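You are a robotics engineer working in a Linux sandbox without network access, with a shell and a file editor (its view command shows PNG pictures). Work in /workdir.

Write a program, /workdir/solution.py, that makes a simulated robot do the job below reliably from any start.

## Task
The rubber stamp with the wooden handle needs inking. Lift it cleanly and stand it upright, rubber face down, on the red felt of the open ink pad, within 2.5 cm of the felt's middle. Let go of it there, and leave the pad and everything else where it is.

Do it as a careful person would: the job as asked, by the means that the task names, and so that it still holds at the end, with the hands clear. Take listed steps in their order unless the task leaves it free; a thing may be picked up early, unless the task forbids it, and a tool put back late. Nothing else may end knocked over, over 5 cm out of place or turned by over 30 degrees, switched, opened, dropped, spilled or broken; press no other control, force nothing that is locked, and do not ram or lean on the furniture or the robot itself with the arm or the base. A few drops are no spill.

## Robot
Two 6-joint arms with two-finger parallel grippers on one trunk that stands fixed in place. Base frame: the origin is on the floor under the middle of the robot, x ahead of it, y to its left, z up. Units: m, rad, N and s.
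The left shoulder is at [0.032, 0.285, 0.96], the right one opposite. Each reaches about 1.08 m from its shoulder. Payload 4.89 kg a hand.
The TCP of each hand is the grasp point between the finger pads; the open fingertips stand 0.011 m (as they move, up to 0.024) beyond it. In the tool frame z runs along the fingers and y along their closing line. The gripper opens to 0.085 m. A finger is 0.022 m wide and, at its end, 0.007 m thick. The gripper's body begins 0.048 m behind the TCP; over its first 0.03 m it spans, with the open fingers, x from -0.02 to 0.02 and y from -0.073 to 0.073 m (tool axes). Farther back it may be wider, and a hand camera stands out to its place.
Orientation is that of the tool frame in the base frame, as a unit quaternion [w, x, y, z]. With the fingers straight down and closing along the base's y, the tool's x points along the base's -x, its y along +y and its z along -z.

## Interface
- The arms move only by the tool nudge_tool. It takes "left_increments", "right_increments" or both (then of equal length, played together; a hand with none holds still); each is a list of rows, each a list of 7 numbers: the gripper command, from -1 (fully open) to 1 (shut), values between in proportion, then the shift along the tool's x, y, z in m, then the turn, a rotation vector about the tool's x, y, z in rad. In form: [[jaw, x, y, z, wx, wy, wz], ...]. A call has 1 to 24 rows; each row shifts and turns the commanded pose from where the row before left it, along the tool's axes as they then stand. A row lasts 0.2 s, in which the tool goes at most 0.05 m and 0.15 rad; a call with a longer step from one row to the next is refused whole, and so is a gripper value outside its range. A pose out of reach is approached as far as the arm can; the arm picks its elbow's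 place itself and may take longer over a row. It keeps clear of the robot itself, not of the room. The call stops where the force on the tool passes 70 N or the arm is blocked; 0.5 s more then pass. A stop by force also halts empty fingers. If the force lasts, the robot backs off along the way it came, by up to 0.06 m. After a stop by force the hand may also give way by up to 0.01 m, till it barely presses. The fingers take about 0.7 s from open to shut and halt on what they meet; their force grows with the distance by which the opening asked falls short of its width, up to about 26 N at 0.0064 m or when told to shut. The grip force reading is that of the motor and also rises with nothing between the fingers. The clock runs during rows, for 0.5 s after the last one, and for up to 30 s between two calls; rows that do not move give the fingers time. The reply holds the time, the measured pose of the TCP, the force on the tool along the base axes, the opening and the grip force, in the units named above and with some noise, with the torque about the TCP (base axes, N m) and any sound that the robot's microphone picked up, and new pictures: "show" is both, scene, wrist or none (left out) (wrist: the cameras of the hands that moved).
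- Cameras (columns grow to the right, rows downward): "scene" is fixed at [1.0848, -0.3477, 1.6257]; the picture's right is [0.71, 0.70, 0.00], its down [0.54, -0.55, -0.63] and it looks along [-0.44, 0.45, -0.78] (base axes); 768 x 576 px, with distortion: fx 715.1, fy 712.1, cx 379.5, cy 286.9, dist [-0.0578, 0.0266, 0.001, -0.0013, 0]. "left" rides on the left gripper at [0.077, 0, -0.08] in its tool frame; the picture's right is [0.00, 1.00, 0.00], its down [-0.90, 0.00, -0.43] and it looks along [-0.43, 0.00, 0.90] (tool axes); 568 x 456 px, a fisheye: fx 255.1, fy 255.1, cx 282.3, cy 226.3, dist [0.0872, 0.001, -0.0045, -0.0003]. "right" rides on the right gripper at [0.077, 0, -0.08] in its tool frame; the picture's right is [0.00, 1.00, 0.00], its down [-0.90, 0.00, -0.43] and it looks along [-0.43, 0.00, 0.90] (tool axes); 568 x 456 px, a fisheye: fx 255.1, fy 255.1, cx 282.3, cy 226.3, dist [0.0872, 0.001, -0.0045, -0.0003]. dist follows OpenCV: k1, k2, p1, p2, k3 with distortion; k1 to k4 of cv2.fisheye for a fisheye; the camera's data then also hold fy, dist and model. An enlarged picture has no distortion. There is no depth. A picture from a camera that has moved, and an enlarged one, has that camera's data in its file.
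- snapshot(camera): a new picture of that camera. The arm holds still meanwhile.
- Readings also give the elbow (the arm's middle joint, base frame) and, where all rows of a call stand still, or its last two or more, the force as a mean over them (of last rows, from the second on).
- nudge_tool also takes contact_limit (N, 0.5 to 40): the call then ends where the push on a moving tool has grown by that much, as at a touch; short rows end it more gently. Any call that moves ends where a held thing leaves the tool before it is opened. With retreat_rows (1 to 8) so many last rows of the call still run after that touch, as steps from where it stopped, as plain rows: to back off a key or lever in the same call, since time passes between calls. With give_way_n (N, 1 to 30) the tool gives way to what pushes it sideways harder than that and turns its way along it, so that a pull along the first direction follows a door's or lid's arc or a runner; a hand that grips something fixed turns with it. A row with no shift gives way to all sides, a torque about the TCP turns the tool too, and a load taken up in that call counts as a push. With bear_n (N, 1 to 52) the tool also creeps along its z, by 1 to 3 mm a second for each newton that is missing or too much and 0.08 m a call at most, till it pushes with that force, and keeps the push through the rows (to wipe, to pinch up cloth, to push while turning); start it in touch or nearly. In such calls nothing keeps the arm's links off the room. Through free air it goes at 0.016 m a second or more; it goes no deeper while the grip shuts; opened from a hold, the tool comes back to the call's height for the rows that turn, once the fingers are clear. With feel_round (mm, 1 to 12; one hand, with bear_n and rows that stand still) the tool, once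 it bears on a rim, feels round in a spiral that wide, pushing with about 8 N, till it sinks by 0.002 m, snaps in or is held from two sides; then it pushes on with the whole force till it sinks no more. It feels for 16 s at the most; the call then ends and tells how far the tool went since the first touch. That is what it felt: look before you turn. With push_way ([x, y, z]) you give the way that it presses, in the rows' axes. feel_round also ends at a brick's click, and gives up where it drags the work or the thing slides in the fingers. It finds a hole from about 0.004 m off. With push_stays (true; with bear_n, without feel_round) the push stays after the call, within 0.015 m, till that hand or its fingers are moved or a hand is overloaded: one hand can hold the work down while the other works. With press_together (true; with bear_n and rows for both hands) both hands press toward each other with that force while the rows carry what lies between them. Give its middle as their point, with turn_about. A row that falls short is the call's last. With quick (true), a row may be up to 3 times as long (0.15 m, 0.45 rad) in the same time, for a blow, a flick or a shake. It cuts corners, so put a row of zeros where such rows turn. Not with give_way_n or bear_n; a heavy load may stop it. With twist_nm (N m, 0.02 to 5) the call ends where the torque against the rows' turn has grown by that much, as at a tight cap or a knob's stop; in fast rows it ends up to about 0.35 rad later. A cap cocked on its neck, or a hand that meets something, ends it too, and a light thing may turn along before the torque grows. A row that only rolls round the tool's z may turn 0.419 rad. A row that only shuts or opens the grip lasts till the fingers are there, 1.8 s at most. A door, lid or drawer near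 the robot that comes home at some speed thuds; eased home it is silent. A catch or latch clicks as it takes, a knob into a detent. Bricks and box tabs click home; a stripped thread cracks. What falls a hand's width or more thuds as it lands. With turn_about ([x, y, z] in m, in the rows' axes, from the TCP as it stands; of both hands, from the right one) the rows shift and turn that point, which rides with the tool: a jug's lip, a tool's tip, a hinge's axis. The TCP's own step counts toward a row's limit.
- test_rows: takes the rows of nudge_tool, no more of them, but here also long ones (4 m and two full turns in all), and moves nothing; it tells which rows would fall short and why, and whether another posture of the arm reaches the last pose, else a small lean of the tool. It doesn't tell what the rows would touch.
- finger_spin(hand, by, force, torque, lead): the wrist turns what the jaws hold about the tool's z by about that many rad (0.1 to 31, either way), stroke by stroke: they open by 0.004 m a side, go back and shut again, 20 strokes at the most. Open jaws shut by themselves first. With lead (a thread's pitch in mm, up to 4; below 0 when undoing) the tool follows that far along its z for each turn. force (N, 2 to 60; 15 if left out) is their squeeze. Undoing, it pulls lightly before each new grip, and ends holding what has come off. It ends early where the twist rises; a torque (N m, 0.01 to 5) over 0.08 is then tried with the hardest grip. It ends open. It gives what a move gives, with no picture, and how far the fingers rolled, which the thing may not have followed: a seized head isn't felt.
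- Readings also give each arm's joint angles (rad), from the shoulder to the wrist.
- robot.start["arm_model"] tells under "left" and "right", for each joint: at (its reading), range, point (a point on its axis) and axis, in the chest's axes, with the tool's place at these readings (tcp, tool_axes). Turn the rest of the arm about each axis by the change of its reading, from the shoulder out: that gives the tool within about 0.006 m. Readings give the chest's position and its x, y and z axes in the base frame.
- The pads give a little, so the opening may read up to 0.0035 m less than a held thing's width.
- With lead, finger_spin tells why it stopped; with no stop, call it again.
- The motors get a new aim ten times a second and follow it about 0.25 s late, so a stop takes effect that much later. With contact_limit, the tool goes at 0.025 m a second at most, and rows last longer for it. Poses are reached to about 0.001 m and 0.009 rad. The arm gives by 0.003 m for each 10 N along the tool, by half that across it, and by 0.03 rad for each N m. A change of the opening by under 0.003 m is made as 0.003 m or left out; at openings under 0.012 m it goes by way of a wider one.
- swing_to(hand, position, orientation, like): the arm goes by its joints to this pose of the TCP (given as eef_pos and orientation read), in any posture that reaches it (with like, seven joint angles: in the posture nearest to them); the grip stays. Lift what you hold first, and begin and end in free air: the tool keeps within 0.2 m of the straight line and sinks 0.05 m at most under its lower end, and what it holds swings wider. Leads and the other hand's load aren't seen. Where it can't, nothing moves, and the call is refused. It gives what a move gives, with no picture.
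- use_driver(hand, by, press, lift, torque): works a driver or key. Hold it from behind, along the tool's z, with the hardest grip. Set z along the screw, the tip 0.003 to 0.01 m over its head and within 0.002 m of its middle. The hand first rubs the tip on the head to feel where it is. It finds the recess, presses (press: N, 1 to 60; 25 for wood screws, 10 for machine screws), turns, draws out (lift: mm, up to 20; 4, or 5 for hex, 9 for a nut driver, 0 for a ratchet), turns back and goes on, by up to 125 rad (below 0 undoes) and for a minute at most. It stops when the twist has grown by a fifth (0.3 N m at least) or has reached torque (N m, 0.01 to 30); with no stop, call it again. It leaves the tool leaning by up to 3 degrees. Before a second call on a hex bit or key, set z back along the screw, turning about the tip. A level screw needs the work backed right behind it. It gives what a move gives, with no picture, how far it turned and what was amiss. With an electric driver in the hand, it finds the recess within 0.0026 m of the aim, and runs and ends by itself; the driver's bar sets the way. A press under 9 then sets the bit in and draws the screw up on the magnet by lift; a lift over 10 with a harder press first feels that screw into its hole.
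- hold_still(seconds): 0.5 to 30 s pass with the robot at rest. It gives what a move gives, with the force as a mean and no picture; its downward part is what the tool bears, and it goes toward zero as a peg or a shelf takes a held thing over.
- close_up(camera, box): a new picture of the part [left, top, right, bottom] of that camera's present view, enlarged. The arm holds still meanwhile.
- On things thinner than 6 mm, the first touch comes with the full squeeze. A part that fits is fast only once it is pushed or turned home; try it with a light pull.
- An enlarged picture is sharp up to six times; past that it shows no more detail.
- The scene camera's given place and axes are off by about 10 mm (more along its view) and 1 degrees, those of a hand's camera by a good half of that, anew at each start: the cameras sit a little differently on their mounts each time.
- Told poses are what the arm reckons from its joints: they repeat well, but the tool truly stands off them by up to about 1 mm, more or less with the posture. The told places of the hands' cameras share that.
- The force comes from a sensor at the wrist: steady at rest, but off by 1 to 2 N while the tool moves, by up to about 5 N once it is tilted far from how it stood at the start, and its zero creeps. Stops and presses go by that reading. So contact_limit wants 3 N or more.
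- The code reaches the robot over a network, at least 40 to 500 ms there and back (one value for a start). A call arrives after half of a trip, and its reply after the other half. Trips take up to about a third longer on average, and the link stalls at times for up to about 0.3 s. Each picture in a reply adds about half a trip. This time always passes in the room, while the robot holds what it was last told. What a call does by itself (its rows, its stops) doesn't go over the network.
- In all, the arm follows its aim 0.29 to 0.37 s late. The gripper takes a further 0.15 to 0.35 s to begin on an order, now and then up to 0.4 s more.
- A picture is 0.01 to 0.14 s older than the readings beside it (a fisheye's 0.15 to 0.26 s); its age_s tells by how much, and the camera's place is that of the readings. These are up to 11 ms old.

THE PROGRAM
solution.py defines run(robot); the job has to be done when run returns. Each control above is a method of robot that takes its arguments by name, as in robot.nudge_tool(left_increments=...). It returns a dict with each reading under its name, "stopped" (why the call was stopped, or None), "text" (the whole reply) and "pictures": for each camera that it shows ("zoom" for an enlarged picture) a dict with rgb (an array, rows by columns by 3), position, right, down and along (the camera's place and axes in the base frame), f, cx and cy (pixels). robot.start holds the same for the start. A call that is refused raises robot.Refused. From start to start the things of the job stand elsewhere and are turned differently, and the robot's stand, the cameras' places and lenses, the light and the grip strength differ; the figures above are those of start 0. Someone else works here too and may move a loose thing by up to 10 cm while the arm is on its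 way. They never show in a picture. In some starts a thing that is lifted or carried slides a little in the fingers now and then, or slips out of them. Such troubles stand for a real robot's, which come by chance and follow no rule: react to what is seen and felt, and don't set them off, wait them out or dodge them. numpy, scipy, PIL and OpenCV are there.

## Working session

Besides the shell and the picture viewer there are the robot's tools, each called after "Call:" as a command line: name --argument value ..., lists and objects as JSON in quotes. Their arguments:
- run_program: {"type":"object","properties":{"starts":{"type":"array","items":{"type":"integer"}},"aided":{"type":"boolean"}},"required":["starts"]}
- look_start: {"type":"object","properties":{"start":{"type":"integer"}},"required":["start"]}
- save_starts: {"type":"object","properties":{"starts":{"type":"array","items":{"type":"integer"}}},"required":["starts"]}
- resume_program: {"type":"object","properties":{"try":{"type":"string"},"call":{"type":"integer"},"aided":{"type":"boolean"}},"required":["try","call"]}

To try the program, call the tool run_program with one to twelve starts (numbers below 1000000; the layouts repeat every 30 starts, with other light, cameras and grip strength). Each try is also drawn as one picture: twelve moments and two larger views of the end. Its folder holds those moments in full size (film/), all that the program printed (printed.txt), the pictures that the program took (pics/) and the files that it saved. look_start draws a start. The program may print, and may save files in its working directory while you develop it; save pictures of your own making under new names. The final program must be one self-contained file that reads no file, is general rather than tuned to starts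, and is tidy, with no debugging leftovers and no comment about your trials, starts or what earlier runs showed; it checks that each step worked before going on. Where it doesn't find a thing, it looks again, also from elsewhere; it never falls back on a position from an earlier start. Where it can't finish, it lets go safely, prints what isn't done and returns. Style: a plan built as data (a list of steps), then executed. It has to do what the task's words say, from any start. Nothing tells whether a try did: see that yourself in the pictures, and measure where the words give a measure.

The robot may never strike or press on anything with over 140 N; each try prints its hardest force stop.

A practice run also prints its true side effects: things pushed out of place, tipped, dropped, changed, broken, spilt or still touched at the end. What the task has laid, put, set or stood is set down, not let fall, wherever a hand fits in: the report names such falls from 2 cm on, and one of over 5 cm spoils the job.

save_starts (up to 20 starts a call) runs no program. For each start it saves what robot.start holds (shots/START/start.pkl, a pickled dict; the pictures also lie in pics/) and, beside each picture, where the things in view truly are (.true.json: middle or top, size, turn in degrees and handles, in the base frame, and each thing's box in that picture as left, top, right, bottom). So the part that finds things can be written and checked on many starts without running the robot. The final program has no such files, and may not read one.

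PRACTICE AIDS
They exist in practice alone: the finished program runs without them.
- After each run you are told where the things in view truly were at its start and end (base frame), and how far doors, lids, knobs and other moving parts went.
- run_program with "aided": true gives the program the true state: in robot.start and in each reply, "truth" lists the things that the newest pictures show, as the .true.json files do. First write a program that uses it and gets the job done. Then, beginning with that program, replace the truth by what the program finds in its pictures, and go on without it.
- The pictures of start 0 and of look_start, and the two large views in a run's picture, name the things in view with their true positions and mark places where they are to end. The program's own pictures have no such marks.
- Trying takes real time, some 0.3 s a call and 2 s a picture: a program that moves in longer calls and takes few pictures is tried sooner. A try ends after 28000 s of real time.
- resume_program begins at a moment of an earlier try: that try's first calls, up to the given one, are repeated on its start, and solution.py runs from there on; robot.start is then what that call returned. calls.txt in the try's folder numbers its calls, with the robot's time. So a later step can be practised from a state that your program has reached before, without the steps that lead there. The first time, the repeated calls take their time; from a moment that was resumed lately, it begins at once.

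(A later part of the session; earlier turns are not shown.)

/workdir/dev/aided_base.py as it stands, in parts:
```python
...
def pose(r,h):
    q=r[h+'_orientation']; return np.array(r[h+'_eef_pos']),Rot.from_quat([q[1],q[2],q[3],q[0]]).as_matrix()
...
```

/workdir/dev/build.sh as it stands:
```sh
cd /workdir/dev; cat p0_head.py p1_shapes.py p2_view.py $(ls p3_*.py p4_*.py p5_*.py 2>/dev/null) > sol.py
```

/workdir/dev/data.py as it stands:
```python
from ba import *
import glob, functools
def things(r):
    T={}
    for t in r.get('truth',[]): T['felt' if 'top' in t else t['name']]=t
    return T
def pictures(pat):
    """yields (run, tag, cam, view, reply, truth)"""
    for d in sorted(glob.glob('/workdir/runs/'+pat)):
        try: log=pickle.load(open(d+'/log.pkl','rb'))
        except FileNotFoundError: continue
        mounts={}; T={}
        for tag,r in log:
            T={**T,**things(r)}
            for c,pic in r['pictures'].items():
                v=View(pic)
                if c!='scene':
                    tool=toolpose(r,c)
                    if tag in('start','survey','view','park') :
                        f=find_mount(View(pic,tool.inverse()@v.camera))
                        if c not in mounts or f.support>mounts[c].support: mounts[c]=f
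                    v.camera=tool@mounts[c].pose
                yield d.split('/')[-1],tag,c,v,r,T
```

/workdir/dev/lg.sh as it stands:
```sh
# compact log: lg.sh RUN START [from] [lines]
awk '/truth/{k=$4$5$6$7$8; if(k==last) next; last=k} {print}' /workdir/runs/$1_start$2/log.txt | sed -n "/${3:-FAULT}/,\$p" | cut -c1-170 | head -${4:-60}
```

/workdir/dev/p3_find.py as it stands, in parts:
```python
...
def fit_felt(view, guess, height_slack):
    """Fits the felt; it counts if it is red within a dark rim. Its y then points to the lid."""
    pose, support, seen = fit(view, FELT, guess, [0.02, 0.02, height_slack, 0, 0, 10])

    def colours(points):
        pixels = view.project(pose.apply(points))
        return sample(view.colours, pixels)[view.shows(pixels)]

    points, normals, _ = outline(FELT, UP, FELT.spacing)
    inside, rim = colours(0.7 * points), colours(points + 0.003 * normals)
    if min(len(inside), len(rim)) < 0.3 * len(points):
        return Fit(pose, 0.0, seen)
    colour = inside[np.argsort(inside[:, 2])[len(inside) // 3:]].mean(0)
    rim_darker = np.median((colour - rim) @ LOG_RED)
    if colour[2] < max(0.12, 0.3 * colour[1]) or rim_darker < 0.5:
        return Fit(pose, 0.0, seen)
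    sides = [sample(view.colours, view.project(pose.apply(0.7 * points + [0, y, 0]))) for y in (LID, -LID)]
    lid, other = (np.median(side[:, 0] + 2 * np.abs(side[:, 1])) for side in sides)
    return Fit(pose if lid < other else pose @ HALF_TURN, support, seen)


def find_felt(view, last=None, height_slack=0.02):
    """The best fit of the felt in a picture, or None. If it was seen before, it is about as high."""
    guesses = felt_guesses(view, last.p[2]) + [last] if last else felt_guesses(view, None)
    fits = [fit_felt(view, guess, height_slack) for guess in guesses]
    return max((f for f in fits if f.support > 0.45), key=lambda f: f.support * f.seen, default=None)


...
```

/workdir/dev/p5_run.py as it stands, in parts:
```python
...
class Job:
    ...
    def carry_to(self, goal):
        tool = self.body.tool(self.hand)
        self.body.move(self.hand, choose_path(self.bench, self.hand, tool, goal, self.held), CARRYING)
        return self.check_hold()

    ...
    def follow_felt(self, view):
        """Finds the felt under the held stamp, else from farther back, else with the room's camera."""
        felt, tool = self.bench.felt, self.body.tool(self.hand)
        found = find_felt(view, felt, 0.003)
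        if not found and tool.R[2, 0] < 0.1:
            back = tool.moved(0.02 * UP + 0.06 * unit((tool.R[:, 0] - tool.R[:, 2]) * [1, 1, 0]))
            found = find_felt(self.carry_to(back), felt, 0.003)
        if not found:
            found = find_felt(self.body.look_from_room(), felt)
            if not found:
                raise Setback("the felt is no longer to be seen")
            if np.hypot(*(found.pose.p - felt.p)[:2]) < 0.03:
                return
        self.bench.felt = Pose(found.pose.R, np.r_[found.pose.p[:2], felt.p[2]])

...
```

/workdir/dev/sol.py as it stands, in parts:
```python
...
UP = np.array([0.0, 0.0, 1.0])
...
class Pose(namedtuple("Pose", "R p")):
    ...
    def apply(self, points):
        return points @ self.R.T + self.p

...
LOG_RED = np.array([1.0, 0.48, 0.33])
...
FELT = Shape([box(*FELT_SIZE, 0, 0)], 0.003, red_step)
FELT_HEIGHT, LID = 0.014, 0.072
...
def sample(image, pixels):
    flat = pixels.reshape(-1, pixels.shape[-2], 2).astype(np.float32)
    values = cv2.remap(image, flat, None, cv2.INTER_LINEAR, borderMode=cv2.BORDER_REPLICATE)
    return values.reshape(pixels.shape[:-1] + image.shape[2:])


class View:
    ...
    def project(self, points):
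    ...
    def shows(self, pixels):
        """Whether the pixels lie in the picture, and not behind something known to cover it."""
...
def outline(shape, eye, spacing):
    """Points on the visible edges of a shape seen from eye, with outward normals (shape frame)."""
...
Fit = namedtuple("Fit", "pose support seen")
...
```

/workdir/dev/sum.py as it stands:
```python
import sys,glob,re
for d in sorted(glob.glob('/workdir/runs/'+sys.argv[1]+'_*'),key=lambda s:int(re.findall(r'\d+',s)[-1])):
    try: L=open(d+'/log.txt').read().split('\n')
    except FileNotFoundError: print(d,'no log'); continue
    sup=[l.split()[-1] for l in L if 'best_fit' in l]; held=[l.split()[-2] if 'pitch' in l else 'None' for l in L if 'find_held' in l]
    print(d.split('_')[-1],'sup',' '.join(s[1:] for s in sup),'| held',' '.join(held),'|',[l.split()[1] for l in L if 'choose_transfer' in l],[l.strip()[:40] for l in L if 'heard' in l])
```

```bash
cd /workdir/dev; python3 - <<'EOF'
import re
s=open('p3_find.py').read()
old=s[s.index("    def colours(points):\n        pixels = view.project(pose.apply(points))"):s.index("    lid, other = ")]
new='''    def colours(points):
        return sample(view.colours, view.project(pose.apply(points)))

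    points, normals, _ = outline(FELT, UP, FELT.spacing)
    middle_shown, rim_shown = (view.shows(view.project(pose.apply(k * points))) for k in (0.7, 1.08))
    if min(middle_shown.mean(), rim_shown.mean()) < 0.3:
        return Fit(pose, 0.0, seen)
    inside = colours(0.7 * points)[middle_shown]
    colour = inside[np.argsort(inside[:, 2])[len(inside) // 3:]].mean(0)
    rim = np.min([colours(points + gap * normals) @ LOG_RED for gap in (0.001, 0.002, 0.003, 0.004)], 0)
    if colour[2] < max(0.12, 0.3 * colour[1]) or colour @ LOG_RED - np.median(rim[rim_shown]) < 0.45:
        return Fit(pose, 0.0, seen)
    sides = [colours(0.7 * points + [0, y, 0]) for y in (LID, -LID)]
'''
s=s.replace(old,new); open('p3_find.py','w').write(s)
s=open('p5_run.py').read()
s=s.replace('''            found = find_felt(self.carry_to(back), felt, 0.003)
''','''            found = find_felt(self.carry_to(back), felt, 0.003)
            self.carry_to(tool)
''')
open('p5_run.py','w').write(s)
EOF
sh build.sh; cd ..; for s in 6 7; do sh dev/lg.sh 010 $s FAULT 50; echo; done; for s in 0 1 2 5; do sh dev/lg.sh 010 $s FAULT 100 | grep -E "FAULT|choose|held|truth" | head -5; done
```

```text
   FAULT drop at 18 tilt 23.43263674748938
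      call 23 truth [0.872, -0.123, 0.866] -173.0 108
carry the stamp | call 24 t=64 cpu 0.0 | right [ 1.017 -0.086  0.961] az0 t58 _ w0.0000 | stamp [ 1.043 -0.131  0.983] y0 t0
PRINT Setback in carry the stamp: injected drop.
look over the bench | call 26 t=70 cpu 0.0 | right [ 0.958 -0.087  1.018] az0 t58 _ w0.0851 | stamp [ 1.017 -0.085  0.962] y13 t24
      find_felt [0.952 0.029 0.864] y42 t0 0.90/1.00
look at the felt | call 28 t=74 cpu 0.3 | right [0.907 0.022 1.015] az10 t36 _ w0.0851 | stamp [ 1.017 -0.085  0.962] y13 t24
      best_fit [ 0.999 -0.08   0.925] y-93 t22 0.44
      best_fit [ 0.992 -0.102  0.927] y-90 t53 0.47
look at the stamp | call 32 t=83 cpu 4.5 | right [ 0.938 -0.15   1.128] az40 t46 _ w0.0851 | stamp None
PRINT Setback in look at the stamp: the stamp is not where it was seen.
      find_felt [0.944 0.025 0.873] y42 t0 0.97/1.00
      find_felt [0.943 0.032 0.867] y42 t0 0.87/1.00
      find_felt [0.957 0.042 0.856] y42 t0 0.92/1.00
      best_fit [ 0.875 -0.123  0.865] y13 t107 0.71
      best_fit [ 0.869 -0.123  0.866] y-5 t109 0.70
      best_fit [ 0.876 -0.111  0.86 ] y11 t108 0.73
look over the bench | call 38 t=107 cpu 6.7 | left [0.678 0.199 1.28 ] az-11 t20 _ w0.0851 | stamp [ 0.876 -0.111  0.86 ] y11 t108
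      find_felt [0.95  0.03  0.863] y42 t0 0.88/1.00
look at the felt | call 40 t=112 cpu 0.4 | left [0.902 0.04  1.024] az-20 t36 _ w0.0851 | stamp [ 0.876 -0.111  0.86 ] y11 t108
      best_fit [ 0.874 -0.125  0.864] y8 t108 0.88
look at the stamp | call 42 t=116 cpu 2.3 | left [ 0.848 -0.077  1.011] az-50 t36 _ w0.0851 | stamp [ 0.874 -0.125  0.864] y8 t108
      choose_transfer 42.2 right final=True rest [0.95  0.03  0.924] y42 t0 tool [0.94  0.023 0.926] az29 t65 _
make room for the hand | call 43 t=124 cpu 0.0 | right [ 0.481 -0.5    1.149] az0 t20 _ w0.0851 | stamp [ 0.874 -0.125  0.864] y8 t108
      best_fit [ 0.874 -0.123  0.864] y12 t108 0.83
come near the stamp | call 47 t=136 cpu 0.2 | right [ 0.804 -0.157  0.945] az25 t45 ^ w0.0563 | stamp [ 0.874 -0.123  0.864] y12 t108
      best_fit [ 0.873 -0.123  0.865] y5 t108 0.85
close in on the knob | call 49 t=141 cpu 0.1 | right [ 0.84  -0.141  0.907] az27 t45 ^ w0.0563 | stamp [ 0.873 -0.123  0.865] y5 t108
      best_fit [ 0.873 -0.123  0.865] y5 t109 0.85
put the fingers beside the knob | call 51 t=146 cpu 0.1 | right [ 0.868 -0.126  0.875] az24 t45 ^ w0.0563 | stamp [ 0.873 -0.123  0.865] y5 t109
grip the knob | call 52 t=148 cpu 0.0 | right [ 0.869 -0.125  0.875] az24 t45 ^ w0.0304 | stamp [ 0.873 -0.123  0.865] y5 t109
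      call 53 truth [0.872, -0.123, 0.908] -173.0 108
      find_held [-0.004  0.     0.01 ] pitch 64.0 0.90
lift the stamp | call 54 t=152 cpu 0.2 | right [ 0.869 -0.125  0.917] az24 t45 ^ w0.0304 | stamp [ 0.873 -0.123  0.907] y5 t109
      choose_transfer 7.2 right final=True rest [0.95  0.03  0.924] y42 t0 tool [0.942 0.024 0.925] az29 t65 _
      call 55 truth [0.916, -0.043, 0.92] -171.0 82
      call 56 truth [0.95, 0.03, 0.946] -138.0 0
      find_held [-0.004  0.     0.01 ] pitch 63.5 0.85
      find_felt [0.952 0.029 0.863] y42 t0 0.97/0.84
carry the stamp | call 57 t=165 cpu 0.4 | right [0.942 0.024 0.947] az29 t65 _ w0.0304 | stamp [0.95  0.03  0.946] y42 t0
      call 58 truth [0.952, 0.03, 0.946] -138.0 0
      call 59 STOP stopped in row 10 (right hand): the force on the tool changed by as much as was asked; the commanded pose now 
      call 59 truth [0.952, 0.03, 0.925] -138.0 0
set the stamp down | call 59 t=170 cpu 0.0 | right [0.944 0.023 0.926] az29 t65 _ w0.0304 | stamp [0.952 0.029 0.925] y42 t0
      call 60 truth [0.951, 0.03, 0.925] -138.0 0
let go | call 60 t=173 cpu 0.0 | right [0.944 0.023 0.926] az29 t64 _ w0.0563 | stamp [0.952 0.029 0.925] y42 t0
withdraw | call 62 t=178 cpu 0.0 | right [ 0.873 -0.016  0.964] az29 t64 _ w0.0851 | stamp [0.952 0.029 0.925] y42 t0
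look over the bench | call 62 t=178 cpu 0.0 | right [ 0.873 -0.016  0.964] az29 t64 _ w0.0851 | stamp [0.952 0.029 0.925] y42 t0
      find_felt [0.951 0.029 0.863] y43 t0 0.83/1.00
look at the felt | call 64 t=182 cpu 0.3 | right [0.907 0.022 1.015] az10 t36 _ w0.0851 | stamp [0.952 0.029 0.925] y42 t0

   FAULT drop at 20 tilt 0.8946399107419589
      call 23 truth [0.773, 0.084, 0.866] -158.0 89
carry the stamp | call 24 t=55 cpu 0.0 | left [0.936 0.006 0.963] az-20 t49 _ w0.0000 | stamp [ 0.943 -0.081  0.983] y180 t0
PRINT Setback in carry the stamp: injected drop.
look over the bench | call 26 t=61 cpu 0.0 | left [0.886 0.024 1.029] az-20 t49 _ w0.0848 | stamp [0.936 0.007 0.963] y169 t0
      find_felt [0.922 0.195 0.864] y-34 t0 0.90/1.00
look at the felt | call 28 t=64 cpu 0.3 | left [0.92  0.195 1.005] az1 t24 _ w0.0848 | stamp [0.936 0.007 0.963] y169 t0
      best_fit [ 0.899 -0.094  0.934] y-92 t46 0.36
      best_fit [0.921 0.035 0.934] y59 t75 0.47
look at the stamp | call 32 t=73 cpu 4.3 | left [0.886 0.095 1.13 ] az-60 t46 _ w0.0848 | stamp None
PRINT Setback in look at the stamp: the stamp is not where it was seen.
      find_felt [0.918 0.194 0.872] y-34 t0 0.95/1.00
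      find_felt [0.914 0.188 0.871] y-34 t0 0.80/1.00
      find_felt [0.924 0.213 0.873] y-35 t0 0.87/1.00
      best_fit [0.775 0.081 0.864] y-157 t89 0.71
      best_fit [0.773 0.088 0.86 ] y-155 t86 0.75
      best_fit [0.766 0.097 0.864] y-159 t89 0.83
look over the bench | call 38 t=93 cpu 5.9 | left [0.68 0.2  1.28] az-10 t20 _ w0.0848 | stamp [0.766 0.097 0.864] y-159 t89
      find_felt [0.922 0.195 0.864] y-34 t0 0.91/1.00
look at the felt | call 40 t=97 cpu 0.3 | left [0.916 0.194 1.012] az-0 t24 _ w0.0848 | stamp [0.766 0.097 0.864] y-159 t89
      best_fit [0.774 0.082 0.863] y-158 t90 0.84
look at the stamp | call 42 t=102 cpu 2.4 | left [0.765 0.098 1.004] az-59 t24 _ w0.0848 | stamp [0.774 0.082 0.863] y-158 t90
      choose_transfer 45.4 left final=True rest [0.922 0.195 0.925] y134 t0 tool [0.916 0.187 0.931] az60 t37 _
make room for the hand | call 42 t=102 cpu 0.0 | left [0.765 0.098 1.004] az-59 t24 _ w0.0848 | stamp [0.774 0.082 0.863] y-158 t90
      best_fit [0.773 0.082 0.864] y-157 t89 0.82
come near the stamp | call 46 t=114 cpu 0.2 | left [0.759 0.168 0.93 ] az-80 t55 ^ w0.0561 | stamp [0.773 0.082 0.864] y-157 t89
      best_fit [0.773 0.082 0.864] y-157 t90 0.88
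close in on the knob | call 48 t=119 cpu 0.1 | left [0.765 0.124 0.901] az-79 t54 ^ w0.0561 | stamp [0.773 0.082 0.864] y-157 t90
      best_fit [0.773 0.083 0.866] y-157 t89 0.90
put the fingers beside the knob | call 50 t=123 cpu 0.1 | left [0.772 0.089 0.874] az-79 t54 ^ w0.0561 | stamp [0.773 0.083 0.866] y-157 t89
      call 51 truth [0.772, 0.084, 0.866] -157.0 89
grip the knob | call 51 t=125 cpu 0.0 | left [0.772 0.089 0.874] az-78 t54 ^ w0.0304 | stamp [0.773 0.083 0.866] y-157 t89
      call 52 truth [0.772, 0.084, 0.907] -157.0 89
      find_held [-0.004  0.     0.01 ] pitch 35.5 0.95
lift the stamp | call 53 t=129 cpu 0.3 | left [0.772 0.088 0.916] az-79 t54 ^ w0.0304 | stamp [0.773 0.083 0.907] y-158 t89
      choose_transfer 8.7 left final=True rest [0.922 0.195 0.925] y134 t0 tool [0.916 0.187 0.93 ] az60 t37 _
      call 54 truth [0.923, 0.198, 0.938] 134.0 34
      find_held [-0.002  0.     0.017] pitch 0.5 0.83
      find_felt [0.922 0.195 0.864] y-34 t0 0.94/1.00
      choose_transfer 9.8 left final=True rest [0.922 0.195 0.925] y-34 t0 tool [0.92  0.198 0.942] az-45 t12 _
      call 56 truth [0.928, 0.193, 0.952] 29.0 17
      call 57 truth [0.922, 0.194, 0.946] -33.0 1
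      find_held [-0.002  0.     0.017] pitch 0.5 0.84
      find_felt [0.922 0.195 0.865] y-34 t0 0.89/0.77
carry the stamp | call 58 t=148 cpu 2.2 | left [0.92  0.198 0.964] az-45 t13 _ w0.0304 | stamp [0.922 0.194 0.947] y-34 t0
      call 59 truth [0.922, 0.196, 0.946] -34.0 1
      call 60 STOP stopped in row 10 (left hand): the force on the tool changed by as much as was asked; the commanded pose now l
      call 60 truth [0.922, 0.196, 0.925] -33.0 0
set the stamp down | call 60 t=152 cpu 0.0 | left [0.92  0.2   0.943] az-45 t13 _ w0.0304 | stamp [0.922 0.195 0.926] y-33 t0
      call 61 truth [0.922, 0.195, 0.925] -34.0 0

   FAULT drop at 33 tilt 13.65741718828466
      call 23 truth [0.917, -0.067, 0.866] -5.0 89
      choose_transfer 52.1 right final=True rest [0.853 0.09  0.925] y39 t0 tool [0.846 0.096 0.931] az-26 t33 _
      call 41 truth [0.917, -0.067, 0.866] -4.0 89
      call 42 truth [0.917, -0.067, 0.908] -4.0 89
   FAULT drop at 36 tilt 23.6257884133679
      call 23 truth [0.794, 0.207, 0.866] 123.0 108
      choose_transfer 54.4 left final=True rest [0.877 0.276 0.925] y-93 t0 tool [0.874 0.287 0.927] az-68 t63 _
      call 43 truth [0.793, 0.207, 0.866] 122.0 109
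      call 44 truth [0.793, 0.207, 0.908] 122.0 109
   FAULT drop at 29 tilt 18.60456059629695
      call 25 truth [0.815, 0.085, 0.911] 11.0 0
      choose_transfer 4.3 left final=True rest [0.871 0.264 0.924] y18 t0 tool [0.871 0.264 0.923] az-30 t15 _
      call 42 truth [0.815, 0.084, 0.911] 11.0 0
      call 43 truth [0.815, 0.084, 0.953] 11.0 0
   FAULT drop at 49 tilt 21.995658936891587
      call 23 truth [0.913, 0.185, 0.926] 95.0 2
      call 24 truth [0.926, 0.191, 0.926] 104.0 2
      choose_transfer 0.1 left final=True rest [0.917 0.218 0.924] y100 t0 tool [0.917 0.218 0.923] az-9 t40 _
      call 38 truth [0.926, 0.19, 0.926] 104.0 2
```

```bash
cd /workdir/dev; sh build.sh; cat sol.py hook.py > ../solution.py
```

```text
(no output)
```

Call:
run_program --starts '[35,38,61,62,64,66,67,68,69,70,71,72]'

```text
start 35: the program ran to its end; ended at 70 s after 31 calls; force stops 0; side effects: none; picture: runs/011_start35/film.png
truly, at the start (base frame, m): rubber stamp middle [0.867, -0.03, 0.919], turned 0.0 degrees; ink pad top [0.918, 0.218, 0.864], turned -81.0 degrees
truly, at the end (base frame, m): rubber stamp middle [0.918, 0.218, 0.903], turned 100.0 degrees; ink pad top [0.918, 0.218, 0.864], turned -80.0 degrees; ink pad middle [0.954, 0.224, 0.858], turned -80.0 degrees; half-lap joint sample middle [0.867, -0.03, 0.865], turned 90.0 degrees; thickness gauge lever middle [1.079, 0.448, 1.226], turned to -0.0 degrees (shut 0.0, open 70.0); thickness gauge probe middle [1.11, 0.5, 1.123], slid to -0.0 (shut 0.0, open 0.07)
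truly, parts that move: thickness gauge lever turns from 0 (shut) to 70 (open) degrees: -0 at the start, -0 to -0 on the way, -0 at the end; thickness gauge probe slides from 0 (shut) to 70 (open) mm: -0 at the start, -0 to -0 on the way, -0 at the end
Done: the stamp stands on the middle of the felt.

start 38: the program ran to its end; ended at 85 s after 31 calls; force stops 0; side effects: none; picture: runs/011_start38/film.png
truly, at the start (base frame, m): rubber stamp middle [1.013, -0.13, 0.919], turned 0.0 degrees; ink pad top [0.864, 0.171, 0.864], turned -83.0 degrees; thickness gauge lever middle [0.979, 0.348, 1.226], turned to -0.0 degrees (shut 0.0, open 70.0); thickness gauge probe middle [1.01, 0.4, 1.123], slid to -0.0 (shut 0.0, open 0.07); ink pad middle [0.9, 0.175, 0.858], turned -83.0 degrees; strapping machine switch switch middle [0.699, -0.52, 0.72], turned to -0.0 degrees (shut 0.0, open 90.0); half-lap joint sample middle [1.013, -0.13, 0.865], turned 90.0 degrees
truly, at the end (base frame, m): rubber stamp middle [0.863, 0.17, 0.903], turned 92.0 degrees; ink pad top [0.864, 0.171, 0.864], turned -83.0 degrees; ink pad middle [0.9, 0.175, 0.858], turned -83.0 degrees; thickness gauge lever middle [0.979, 0.348, 1.226], turned to -0.0 degrees (shut 0.0, open 70.0); thickness gauge probe middle [1.01, 0.4, 1.123], slid to -0.0 (shut 0.0, open 0.07); half-lap joint sample middle [1.013, -0.13, 0.865], turned 90.0 degrees
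truly, parts that move: thickness gauge lever turns from 0 (shut) to 70 (open) degrees: -0 at the start, -0 to -0 on the way, -0 at the end; thickness gauge probe slides from 0 (shut) to 70 (open) mm: -0 at the start, -0 to -0 on the way, -0 at the end; strapping machine switch switch turns from 0 (shut) to 90 (open) degrees: -0 at the start, -0 to -0 on the way, -0 at the end
Done: the stamp stands on the middle of the felt.

start 61: the program ran to its end; ended at 77 s after 31 calls; force stops 0; side effects: none; picture: runs/011_start61/film.png
truly, at the start (base frame, m): rubber stamp middle [0.92, 0.06, 0.919], turned 0.0 degrees; ink pad top [0.879, 0.276, 0.864], turned 87.0 degrees
truly, at the end (base frame, m): rubber stamp middle [0.879, 0.278, 0.903], turned 89.0 degrees; ink pad top [0.879, 0.276, 0.864], turned 87.0 degrees; ink pad middle [0.843, 0.278, 0.858], turned 87.0 degrees; thickness gauge lever middle [1.029, 0.398, 1.226], turned to -0.0 degrees (shut 0.0, open 70.0); thickness gauge probe middle [1.06, 0.45, 1.123], slid to -0.0 (shut 0.0, open 0.07); half-lap joint sample middle [0.92, 0.06, 0.865], turned 90.0 degrees
truly, parts that move: thickness gauge probe slides from 0 (shut) to 70 (open) mm: -0 at the start, -0 to -0 on the way, -0 at the end; thickness gauge lever turns from 0 (shut) to 70 (open) degrees: -0 at the start, -0 to -0 on the way, -0 at the end; thickness gauge switch switch turns from 0 (shut) to 90 (open) degrees: -0 at the start, -0 to -0 on the way, -0 at the end
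Done: the stamp stands on the middle of the felt.

start 62: the program ran to its end; ended at 84 s after 34 calls; force stops 0; side effects: none; picture: runs/011_start62/film.png
truly, at the start (base frame, m): rubber stamp middle [0.787, -0.08, 0.919], turned 0.0 degrees; ink pad top [0.871, 0.264, 0.864], turned -162.0 degrees; half-lap joint sample middle [0.787, -0.08, 0.865], turned 90.0 degrees; thickness gauge lever middle [1.029, 0.398, 1.226], turned to -0.0 degrees (shut 0.0, open 70.0); ink pad middle [0.882, 0.229, 0.858], turned -162.0 degrees
truly, at the end (base frame, m): rubber stamp middle [0.874, 0.265, 0.903], turned 16.0 degrees; ink pad top [0.871, 0.264, 0.864], turned -162.0 degrees; ink pad middle [0.882, 0.229, 0.858], turned -162.0 degrees; thickness gauge lever middle [1.029, 0.398, 1.226], turned to -0.0 degrees (shut 0.0, open 70.0); thickness gauge probe middle [1.06, 0.45, 1.123], slid to -0.0 (shut 0.0, open 0.07); half-lap joint sample middle [0.787, -0.08, 0.865], turned 90.0 degrees
truly, parts that move: thickness gauge lever turns from 0 (shut) to 70 (open) degrees: -0 at the start, -0 to -0 on the way, -0 at the end; thickness gauge probe slides from 0 (shut) to 70 (open) mm: -0 at the start, -0 to -0 on the way, -0 at the end; strapping machine switch switch turns from 0 (shut) to 90 (open) degrees: -0 at the start, -0 to -0 on the way, -0 at the end; thickness gauge switch switch turns from 0 (shut) to 90 (open) degrees: -0 at the start, -0 to -0 on the way, -0 at the end
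Done: the stamp stands on the middle of the felt.

start 64: the program ran to its end; ended at 86 s after 35 calls; force stops 0; side effects: none; picture: runs/011_start64/film.png
truly, at the start (base frame, m): rubber stamp middle [0.833, -0.13, 0.919], turned 0.0 degrees; ink pad top [1.001, -0.11, 0.864], turned -29.0 degrees; half-lap joint sample middle [0.833, -0.13, 0.865], turned 90.0 degrees
truly, at the end (base frame, m): rubber stamp middle [1.001, -0.11, 0.903], turned -30.0 degrees; ink pad top [1.001, -0.11, 0.864], turned -29.0 degrees; half-lap joint sample middle [0.833, -0.13, 0.865], turned 90.0 degrees; ink pad middle [1.019, -0.078, 0.858], turned -29.0 degrees; inspection card middle [1.25, -0.1, 0.851], turned 0.0 degrees; thickness gauge lever middle [1.029, 0.348, 1.226], turned to -0.0 degrees (shut 0.0, open 70.0)
truly, parts that move: thickness gauge lever turns from 0 (shut) to 70 (open) degrees: -0 at the start, -0 to -0 on the way, -0 at the end
Done: the stamp stands on the middle of the felt.

start 66: the program ran to its end; ended at 68 s after 31 calls; force stops 0; side effects: none; picture: runs/011_start66/film.png
truly, at the start (base frame, m): rubber stamp middle [1.042, -0.13, 0.919], turned 0.0 degrees; ink pad top [0.951, 0.03, 0.864], turned 42.0 degrees
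truly, at the end (base frame, m): rubber stamp middle [0.951, 0.029, 0.903], turned 43.0 degrees; ink pad top [0.951, 0.03, 0.864], turned 42.0 degrees; ink pad middle [0.927, 0.057, 0.858], turned 42.0 degrees; half-lap joint sample middle [1.042, -0.13, 0.865], turned 90.0 degrees; thickness gauge lever middle [1.029, 0.348, 1.226], turned to -0.0 degrees (shut 0.0, open 70.0); thickness gauge probe middle [1.06, 0.4, 1.123], slid to -0.0 (shut 0.0, open 0.07); inspection card middle [1.25, -0.1, 0.851], turned 0.0 degrees
truly, parts that move: thickness gauge lever turns from 0 (shut) to 70 (open) degrees: -0 at the start, -0 to -0 on the way, -0 at the end; thickness gauge probe slides from 0 (shut) to 70 (open) mm: -0 at the start, -0 to -0 on the way, -0 at the end
Done: the stamp stands on the middle of the felt.

start 67: the program ran to its end; ended at 114 s after 50 calls; force stops 0; side effects: none; picture: runs/011_start67/film.png
truly, at the start (base frame, m): rubber stamp middle [0.941, -0.08, 0.919], turned 0.0 degrees; ink pad top [0.922, 0.195, 0.864], turned -34.0 degrees; strapping machine switch switch middle [0.699, -0.47, 0.72], turned to -0.0 degrees (shut 0.0, open 90.0); half-lap joint sample middle [0.941, -0.08, 0.865], turned 90.0 degrees
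truly, at the end (base frame, m): rubber stamp middle [0.922, 0.195, 0.903], turned -34.0 degrees; ink pad top [0.922, 0.195, 0.864], turned -34.0 degrees; ink pad middle [0.942, 0.225, 0.858], turned -34.0 degrees; thickness gauge lever middle [0.979, 0.398, 1.226], turned to -0.0 degrees (shut 0.0, open 70.0); thickness gauge probe middle [1.01, 0.45, 1.123], slid to -0.0 (shut 0.0, open 0.07); half-lap joint sample middle [0.941, -0.08, 0.865], turned 90.0 degrees
truly, parts that move: strapping machine switch switch turns from 0 (shut) to 90 (open) degrees: -0 at the start, -0 to -0 on the way, -0 at the end; thickness gauge lever turns from 0 (shut) to 70 (open) degrees: -0 at the start, -0 to -0 on the way, -0 at the end; thickness gauge probe slides from 0 (shut) to 70 (open) mm: -0 at the start, -0 to -0 on the way, -0 at the end
Setback in carry the stamp: stopped in row 16 (left hand): the held thing left the tool.
Done: the stamp stands on the middle of the felt.

start 68: the program ran to its end; ended at 76 s after 31 calls; force stops 0; side effects: none; picture: runs/011_start68/film.png
truly, at the start (base frame, m): rubber stamp middle [1.013, -0.13, 0.919], turned 0.0 degrees; ink pad top [0.864, 0.171, 0.864], turned -83.0 degrees
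truly, at the end (base frame, m): rubber stamp middle [0.864, 0.17, 0.903], turned 92.0 degrees; ink pad top [0.864, 0.171, 0.864], turned -83.0 degrees; ink pad middle [0.9, 0.175, 0.858], turned -83.0 degrees; thickness gauge lever middle [0.979, 0.348, 1.226], turned to -0.0 degrees (shut 0.0, open 70.0); thickness gauge probe middle [1.01, 0.4, 1.123], slid to -0.0 (shut 0.0, open 0.07); half-lap joint sample middle [1.013, -0.13, 0.865], turned 90.0 degrees
truly, parts that move: thickness gauge lever turns from 0 (shut) to 70 (open) degrees: -0 at the start, -0 to -0 on the way, -0 at the end; thickness gauge probe slides from 0 (shut) to 70 (open) mm: -0 at the start, -0 to -0 on the way, -0 at the end
Done: the stamp stands on the middle of the felt.

start 69: the program ran to its end; ended at 85 s after 31 calls; force stops 0; side effects: none; picture: runs/011_start69/film.png
truly, at the start (base frame, m): rubber stamp middle [0.862, -0.08, 0.919], turned 0.0 degrees; ink pad top [0.866, 0.17, 0.864], turned -32.0 degrees; ink pad middle [0.885, 0.201, 0.858], turned -32.0 degrees
truly, at the end (base frame, m): rubber stamp middle [0.863, 0.172, 0.903], turned -30.0 degrees; ink pad top [0.866, 0.17, 0.864], turned -32.0 degrees; ink pad middle [0.885, 0.201, 0.858], turned -32.0 degrees; half-lap joint sample middle [0.862, -0.08, 0.865], turned 90.0 degrees; thickness gauge lever middle [1.029, 0.398, 1.226], turned to -0.0 degrees (shut 0.0, open 70.0); thickness gauge probe middle [1.06, 0.45, 1.123], slid to -0.0 (shut 0.0, open 0.07)
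truly, parts that move: thickness gauge lever turns from 0 (shut) to 70 (open) degrees: -0 at the start, -0 to -0 on the way, -0 at the end; thickness gauge probe slides from 0 (shut) to 70 (open) mm: -0 at the start, -0 to -0 on the way, -0 at the end
Done: the stamp stands on the middle of the felt.

start 70: the program ran to its end; ended at 79 s after 34 calls; force stops 0; side effects: none; picture: runs/011_start70/film.png
truly, at the start (base frame, m): rubber stamp middle [0.832, -0.13, 0.919], turned 0.0 degrees; ink pad top [0.98, -0.143, 0.864], turned 16.0 degrees; half-lap joint sample middle [0.832, -0.13, 0.865], turned 90.0 degrees
truly, at the end (base frame, m): rubber stamp middle [0.978, -0.144, 0.903], turned 16.0 degrees; ink pad top [0.98, -0.143, 0.864], turned 16.0 degrees; ink pad middle [0.97, -0.108, 0.858], turned 16.0 degrees; half-lap joint sample middle [0.832, -0.13, 0.865], turned 90.0 degrees; inspection card middle [1.3, -0.1, 0.851], turned 0.0 degrees
truly, parts that move: strapping machine switch switch turns from 0 (shut) to 90 (open) degrees: -0 at the start, -0 to -0 on the way, -0 at the end
Done: the stamp stands on the middle of the felt.

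start 71: the program ran to its end; ended at 83 s after 31 calls; force stops 0; side effects: none; picture: runs/011_start71/film.png
truly, at the start (base frame, m): rubber stamp middle [0.87, 0.053, 0.919], turned 0.0 degrees; ink pad top [0.975, 0.256, 0.864], turned 126.0 degrees; thickness gauge lever middle [0.979, 0.398, 1.226], turned to -0.0 degrees (shut 0.0, open 70.0); thickness gauge probe middle [1.01, 0.45, 1.123], slid to -0.0 (shut 0.0, open 0.07); half-lap joint sample middle [0.87, 0.053, 0.865], turned 90.0 degrees; ink pad middle [0.946, 0.235, 0.858], turned 126.0 degrees
truly, at the end (base frame, m): rubber stamp middle [0.976, 0.256, 0.903], turned -54.0 degrees; ink pad top [0.975, 0.256, 0.864], turned 126.0 degrees; thickness gauge lever middle [0.979, 0.398, 1.226], turned to -0.0 degrees (shut 0.0, open 70.0); thickness gauge probe middle [1.01, 0.45, 1.123], slid to -0.0 (shut 0.0, open 0.07); ink pad middle [0.946, 0.235, 0.858], turned 126.0 degrees; half-lap joint sample middle [0.87, 0.053, 0.865], turned 90.0 degrees
truly, parts that move: thickness gauge lever turns from 0 (shut) to 70 (open) degrees: -0 at the start, -0 to -0 on the way, -0 at the end; thickness gauge probe slides from 0 (shut) to 70 (open) mm: -0 at the start, -0 to -0 on the way, -0 at the end; thickness gauge switch switch turns from 0 (shut) to 90 (open) degrees: -0 at the start, -0 to -0 on the way, -0 at the end
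Done: the stamp stands on the middle of the felt.

start 72: the program ran to its end; ended at 64 s after 31 calls; force stops 0; side effects: none; picture: runs/011_start72/film.png
truly, at the start (base frame, m): rubber stamp middle [0.923, -0.08, 0.919], turned 0.0 degrees; ink pad top [1.035, -0.072, 0.864], turned 174.0 degrees
truly, at the end (base frame, m): rubber stamp middle [1.034, -0.072, 0.903], turned -5.0 degrees; ink pad top [1.035, -0.072, 0.864], turned 174.0 degrees; half-lap joint sample middle [0.923, -0.08, 0.865], turned 90.0 degrees; ink pad middle [1.031, -0.108, 0.858], turned 174.0 degrees; inspection card middle [1.2, -0.05, 0.851], turned 0.0 degrees
truly, parts that move: thickness gauge lever turns from 0 (shut) to 70 (open) degrees: -0 at the start, -0 to -0 on the way, -0 at the end
Done: the stamp stands on the middle of the felt.
```

```bash
cd /workdir; python3 dev/sum.py 011; sh dev/lg.sh 011 67 "^grip" 40
```

```text
start35 sup .57 .66 .69 .81 .71 .74 .82 .76 | held 29.7 30.5 | ['4.4', '3.0'] []
start38 sup .58 .66 .75 .82 .81 .83 .85 .81 | held 48.7 50.0 | ['9.3', '8.0'] []
start61 sup .69 .63 .71 .82 .76 .77 .78 .75 | held 31.2 30.2 | ['3.6', '2.3'] []
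start62 sup .57 .72 .73 .68 .73 .76 .77 .66 .64 | held 11.8 11.7 | ['4.9', '3.0'] []
start64 sup .63 .77 .70 .65 .70 .68 .72 .78 .66 .80 | held 36.3 36.0 | ['3.9', '0.7'] []
start66 sup .59 .67 .75 .78 .85 .90 .89 .78 | held 50.8 51.4 | ['4.4', '2.9'] []
start67 sup .62 .72 .68 .80 .85 .89 .87 .87 .73 .79 .81 .66 .80 | held 49.4 40.4 40.3 | ['4.0', '3.0', '0.2', '0.1'] []
start68 sup .56 .71 .76 .81 .84 .88 .87 .81 | held 49.5 48.7 | ['9.0', '7.0'] []
start69 sup .59 .70 .73 .78 .87 .86 .83 .75 | held 32.4 29.8 | ['2.4', '2.0'] []
start70 sup .60 .69 .77 .63 .62 .86 .88 .84 .75 | held 26.1 26.8 | ['7.0', '0.8'] []
start71 sup .60 .65 .70 .74 .73 .72 .75 .73 | held 31.0 30.2 | ['2.8', '1.2'] []
start72 sup .53 .67 .77 .81 .72 .76 .76 .73 | held 48.6 48.6 | ['2.2', '1.9'] []
grip the knob | call 18 t=44 cpu 0.0 | left [ 0.942 -0.08   0.939] az-10 t50 _ w0.0308 | stamp [ 0.941 -0.08   0.94 ] y179 t0
      find_held [-0.001  0.    -0.001] pitch 49.4 0.83
lift the stamp | call 20 t=48 cpu 0.3 | left [ 0.942 -0.08   0.981] az-10 t50 _ w0.0308 | stamp [ 0.942 -0.08   0.982] y179 t0
      choose_transfer 3.0 left final=True rest [0.921 0.194 0.923] y146 t0 tool [0.921 0.194 0.922] az-43 t49 _
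      call 21 STOP stopped in row 16 (left hand): the held thing left the tool; the commanded pose is now the measured one
carry the stamp | call 21 t=52 cpu 0.0 | left [0.924 0.151 0.942] az-38 t50 _ w0.0000 | stamp [ 0.942 -0.08   0.982] y179 t0
PRINT Setback in carry the stamp: stopped in row 16 (left hand): the held thing left the tool.
look over the bench | call 23 t=57 cpu 0.0 | left [0.88  0.184 1.008] az-38 t50 _ w0.0852 | stamp [0.923 0.151 0.944] y151 t1
      find_felt [0.921 0.194 0.862] y-34 t0 0.90/1.00
look at the felt | call 25 t=61 cpu 0.3 | left [0.919 0.194 1.002] az-1 t24 _ w0.0852 | stamp [0.923 0.151 0.944] y151 t1
      best_fit [0.942 0.103 0.906] y143 t1 0.87
look at the stamp | call 27 t=64 cpu 2.3 | left [0.885 0.173 1.095] az-30 t36 _ w0.0852 | stamp [0.942 0.103 0.906] y143 t0
      choose_transfer 0.2 left final=True rest [0.921 0.194 0.923] y146 t0 tool [0.921 0.194 0.922] az-12 t40 _
make room for the hand | call 27 t=64 cpu 0.0 | left [0.885 0.173 1.095] az-30 t36 _ w0.0852 | stamp [0.942 0.103 0.906] y143 t0
      best_fit [0.942 0.105 0.909] y143 t1 0.73
come near the stamp | call 30 t=72 cpu 0.2 | left [0.88  0.12  0.982] az-15 t40 _ w0.0560 | stamp [0.942 0.105 0.909] y143 t0
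      best_fit [0.942 0.105 0.909] y143 t1 0.79
close in on the knob | call 32 t=76 cpu 0.1 | left [0.913 0.112 0.942] az-15 t40 _ w0.0560 | stamp [0.942 0.105 0.909] y143 t0
      best_fit [0.941 0.105 0.91 ] y143 t1 0.81
put the fingers beside the knob | call 34 t=81 cpu 0.1 | left [0.942 0.104 0.908] az-15 t40 _ w0.0560 | stamp [0.941 0.105 0.91 ] y143 t0
grip the knob | call 35 t=83 cpu 0.0 | left [0.941 0.104 0.908] az-15 t40 _ w0.0304 | stamp [0.941 0.105 0.91 ] y143 t0
      find_held [-0.001  0.    -0.002] pitch 40.4 0.80
lift the stamp | call 37 t=87 cpu 0.3 | left [0.942 0.104 0.95 ] az-15 t40 _ w0.0304 | stamp [0.941 0.105 0.952] y143 t0
      choose_transfer 0.1 left final=True rest [0.921 0.194 0.923] y146 t0 tool [0.922 0.194 0.921] az-13 t40 _
      find_held [-0.     0.    -0.003] pitch 40.3 0.79
      find_felt [0.922 0.194 0.862] y-34 t0 0.93/0.76
carry the stamp | call 39 t=90 cpu 0.6 | left [0.922 0.193 0.943] az-13 t40 _ w0.0304 | stamp [0.922 0.194 0.945] y146 t0
      call 41 STOP stopped in row 10 (left hand): the force on the tool changed by as much as was asked; the commanded pose now l
set the stamp down | call 41 t=95 cpu 0.0 | left [0.923 0.193 0.922] az-16 t40 _ w0.0304 | stamp [0.922 0.194 0.925] y146 t0
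let go | call 42 t=97 cpu 0.0 | left [0.923 0.193 0.923] az-16 t40 _ w0.0556 | stamp [0.922 0.194 0.925] y146 t0
withdraw | call 44 t=102 cpu 0.0 | left [0.867 0.209 0.991] az-16 t40 _ w0.0852 | stamp [0.922 0.194 0.925] y146 t0
look over the bench | call 44 t=102 cpu 0.0 | left [0.867 0.209 0.991] az-16 t40 _ w0.0852 | stamp [0.922 0.194 0.925] y146 t0
      find_felt [0.921 0.194 0.862] y-34 t0 0.78/1.00
look at the felt | call 46 t=105 cpu 0.3 | left [0.92  0.194 1.002] az-0 t24 _ w0.0852 | stamp [0.922 0.194 0.925] y146 t0
      best_fit [0.92  0.195 0.926] y145 t1 0.66
      best_fit [0.922 0.194 0.922] y146 t1 0.80
look at the stamp | call 50 t=114 cpu 4.5 | left [0.893 0.229 1.077] az-51 t36 _ w0.0852 | stamp [0.922 0.194 0.922] y146 t0
PRINT Done: the stamp stands on the middle of the felt.
```

View /workdir/runs/011_start67/film.png

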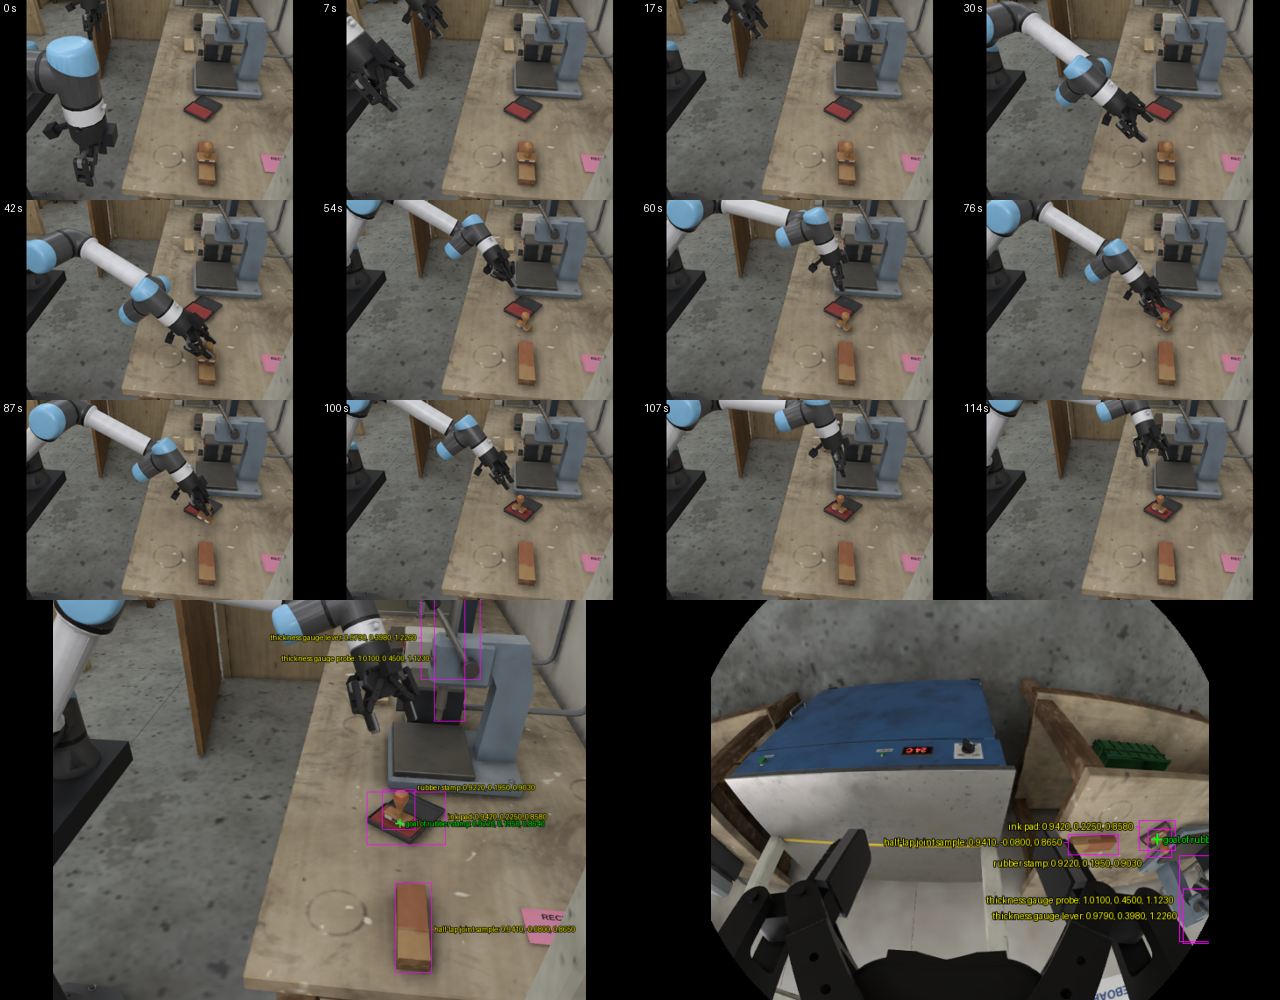

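```bash
cd /workdir/dev; cat synth.py; echo ------; cat tb.py; echo -----; cat mkb.py
```

```text
from tb import *
import cam
B={int(r.split('start')[1]):b for r,b,S in benches()}
def synth(i):
    T=cam.truth(i); felt=level_pose(T['felt']['top'],T['felt']['yaw']); K=np.array(T['rubber stamp']['handles'][0])
    g=cam.truth(i); import json
    b=Bench.__new__(Bench); b.felt=felt; b.block=level_pose([*K[:2],.85],90)
    gx,gy=1.01,max(.4,min(.5,felt.p[1]+.17)) if felt.p[0]>.9 else .4
    gx=1.01 if felt.p[0]>.9 or felt.p[1]<.2 else 1.06
    tall=(GRID[...,0]>gx-.125)&(GRID[...,1]>gy-.13); pad=depth_inside(GRID,cv2.convexHull(felt.apply(PAD)[:,:2].astype(np.float32))[:,0])>-.02; tall&=~pad
    b.tall=distance_inside(tall)-np.where(tall,0,distance_inside(~tall)); b.free=distance_inside(~tall&(GRID[...,0]>gx-.32)&(GRID[...,1]>-.2))
    return B.get(i,b),level_pose(K,0)
if __name__=='__main__':
  for i in range(30):
    b,S=synth(i); tr=choose_transfer(b,[grips(b,h,S) for h in HANDS],S)
    A,Bp=S@tr.grip,tr.rest@tr.grip; P=choose_path(b,tr.hand,A.moved(LIFT*UP),Bp,tr.grip.inverse())
    print(i,'%.1f'%tr.cost,tr.hand[0],desc(A),'|',desc(Bp),int(tr.final),'off %.0f'%((tr.rest.yaw-b.felt.yaw+90)%180-90),[int(1000*(p.p[2]-.911)) for p in P[::15]])
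------
from ba import *
import time
def benches():
    for run,(felt,K,free,tall) in pickle.load(open('benches.pkl','rb')).items():
        b=Bench.__new__(Bench); b.felt=Pose(*felt); b.free=free; b.tall=tall; b.block=level_pose([*K[:2],.85],90); yield run,b,level_pose(K,0)
def desc(T): a=T.R[:,2]; return 'az%4.0f t%3.0f cam%s'%(np.degrees(np.arctan2(a[1],a[0])),np.degrees(np.arccos(-a[2])),'_' if T.R[2,0]<=0 else '^')
if __name__=='__main__':
  for run,b,S in benches():
    t=time.time(); tr=choose_transfer(b,[grips(b,h,S) for h in HANDS],S); t=time.time()-t
    A,B=S@tr.grip,tr.rest@tr.grip; P=choose_path(b,tr.hand,A,B,tr.grip.inverse())
    print(run[-7:],'%.1f'%tr.cost,tr.hand,desc(A),'|',desc(B),tr.final,'off %.0f'%((tr.rest.yaw-b.felt.yaw+90)%180-90),'%.2fs'%t,np.round([1000*(p.p[2]-.911) for p in P[::10]]),len(b.spots()),[(h[0],desc(v)) for h,v in [choose_view(b,q,tr.hand,[]) for q in (b.felt.p,S.p)]])
-----
from data import *
import collections
runs=collections.defaultdict(dict)
for run,tag,c,v,r,T in pictures('006_*'):
    runs[run][tag,c]=v
    if tag=='stampview': runs[run]['T0']=T
out={}
for run,d in runs.items():
    T=d['T0']; felt=level_pose(T['felt']['top'],T['felt']['yaw']); K=np.array(T['rubber stamp']['handles'][0])
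    b=Bench([d['survey',c] for c in HANDS],felt); out[run]=(tuple(felt),K,b.free,b.tall)
pickle.dump(out,open('benches.pkl','wb'))
```

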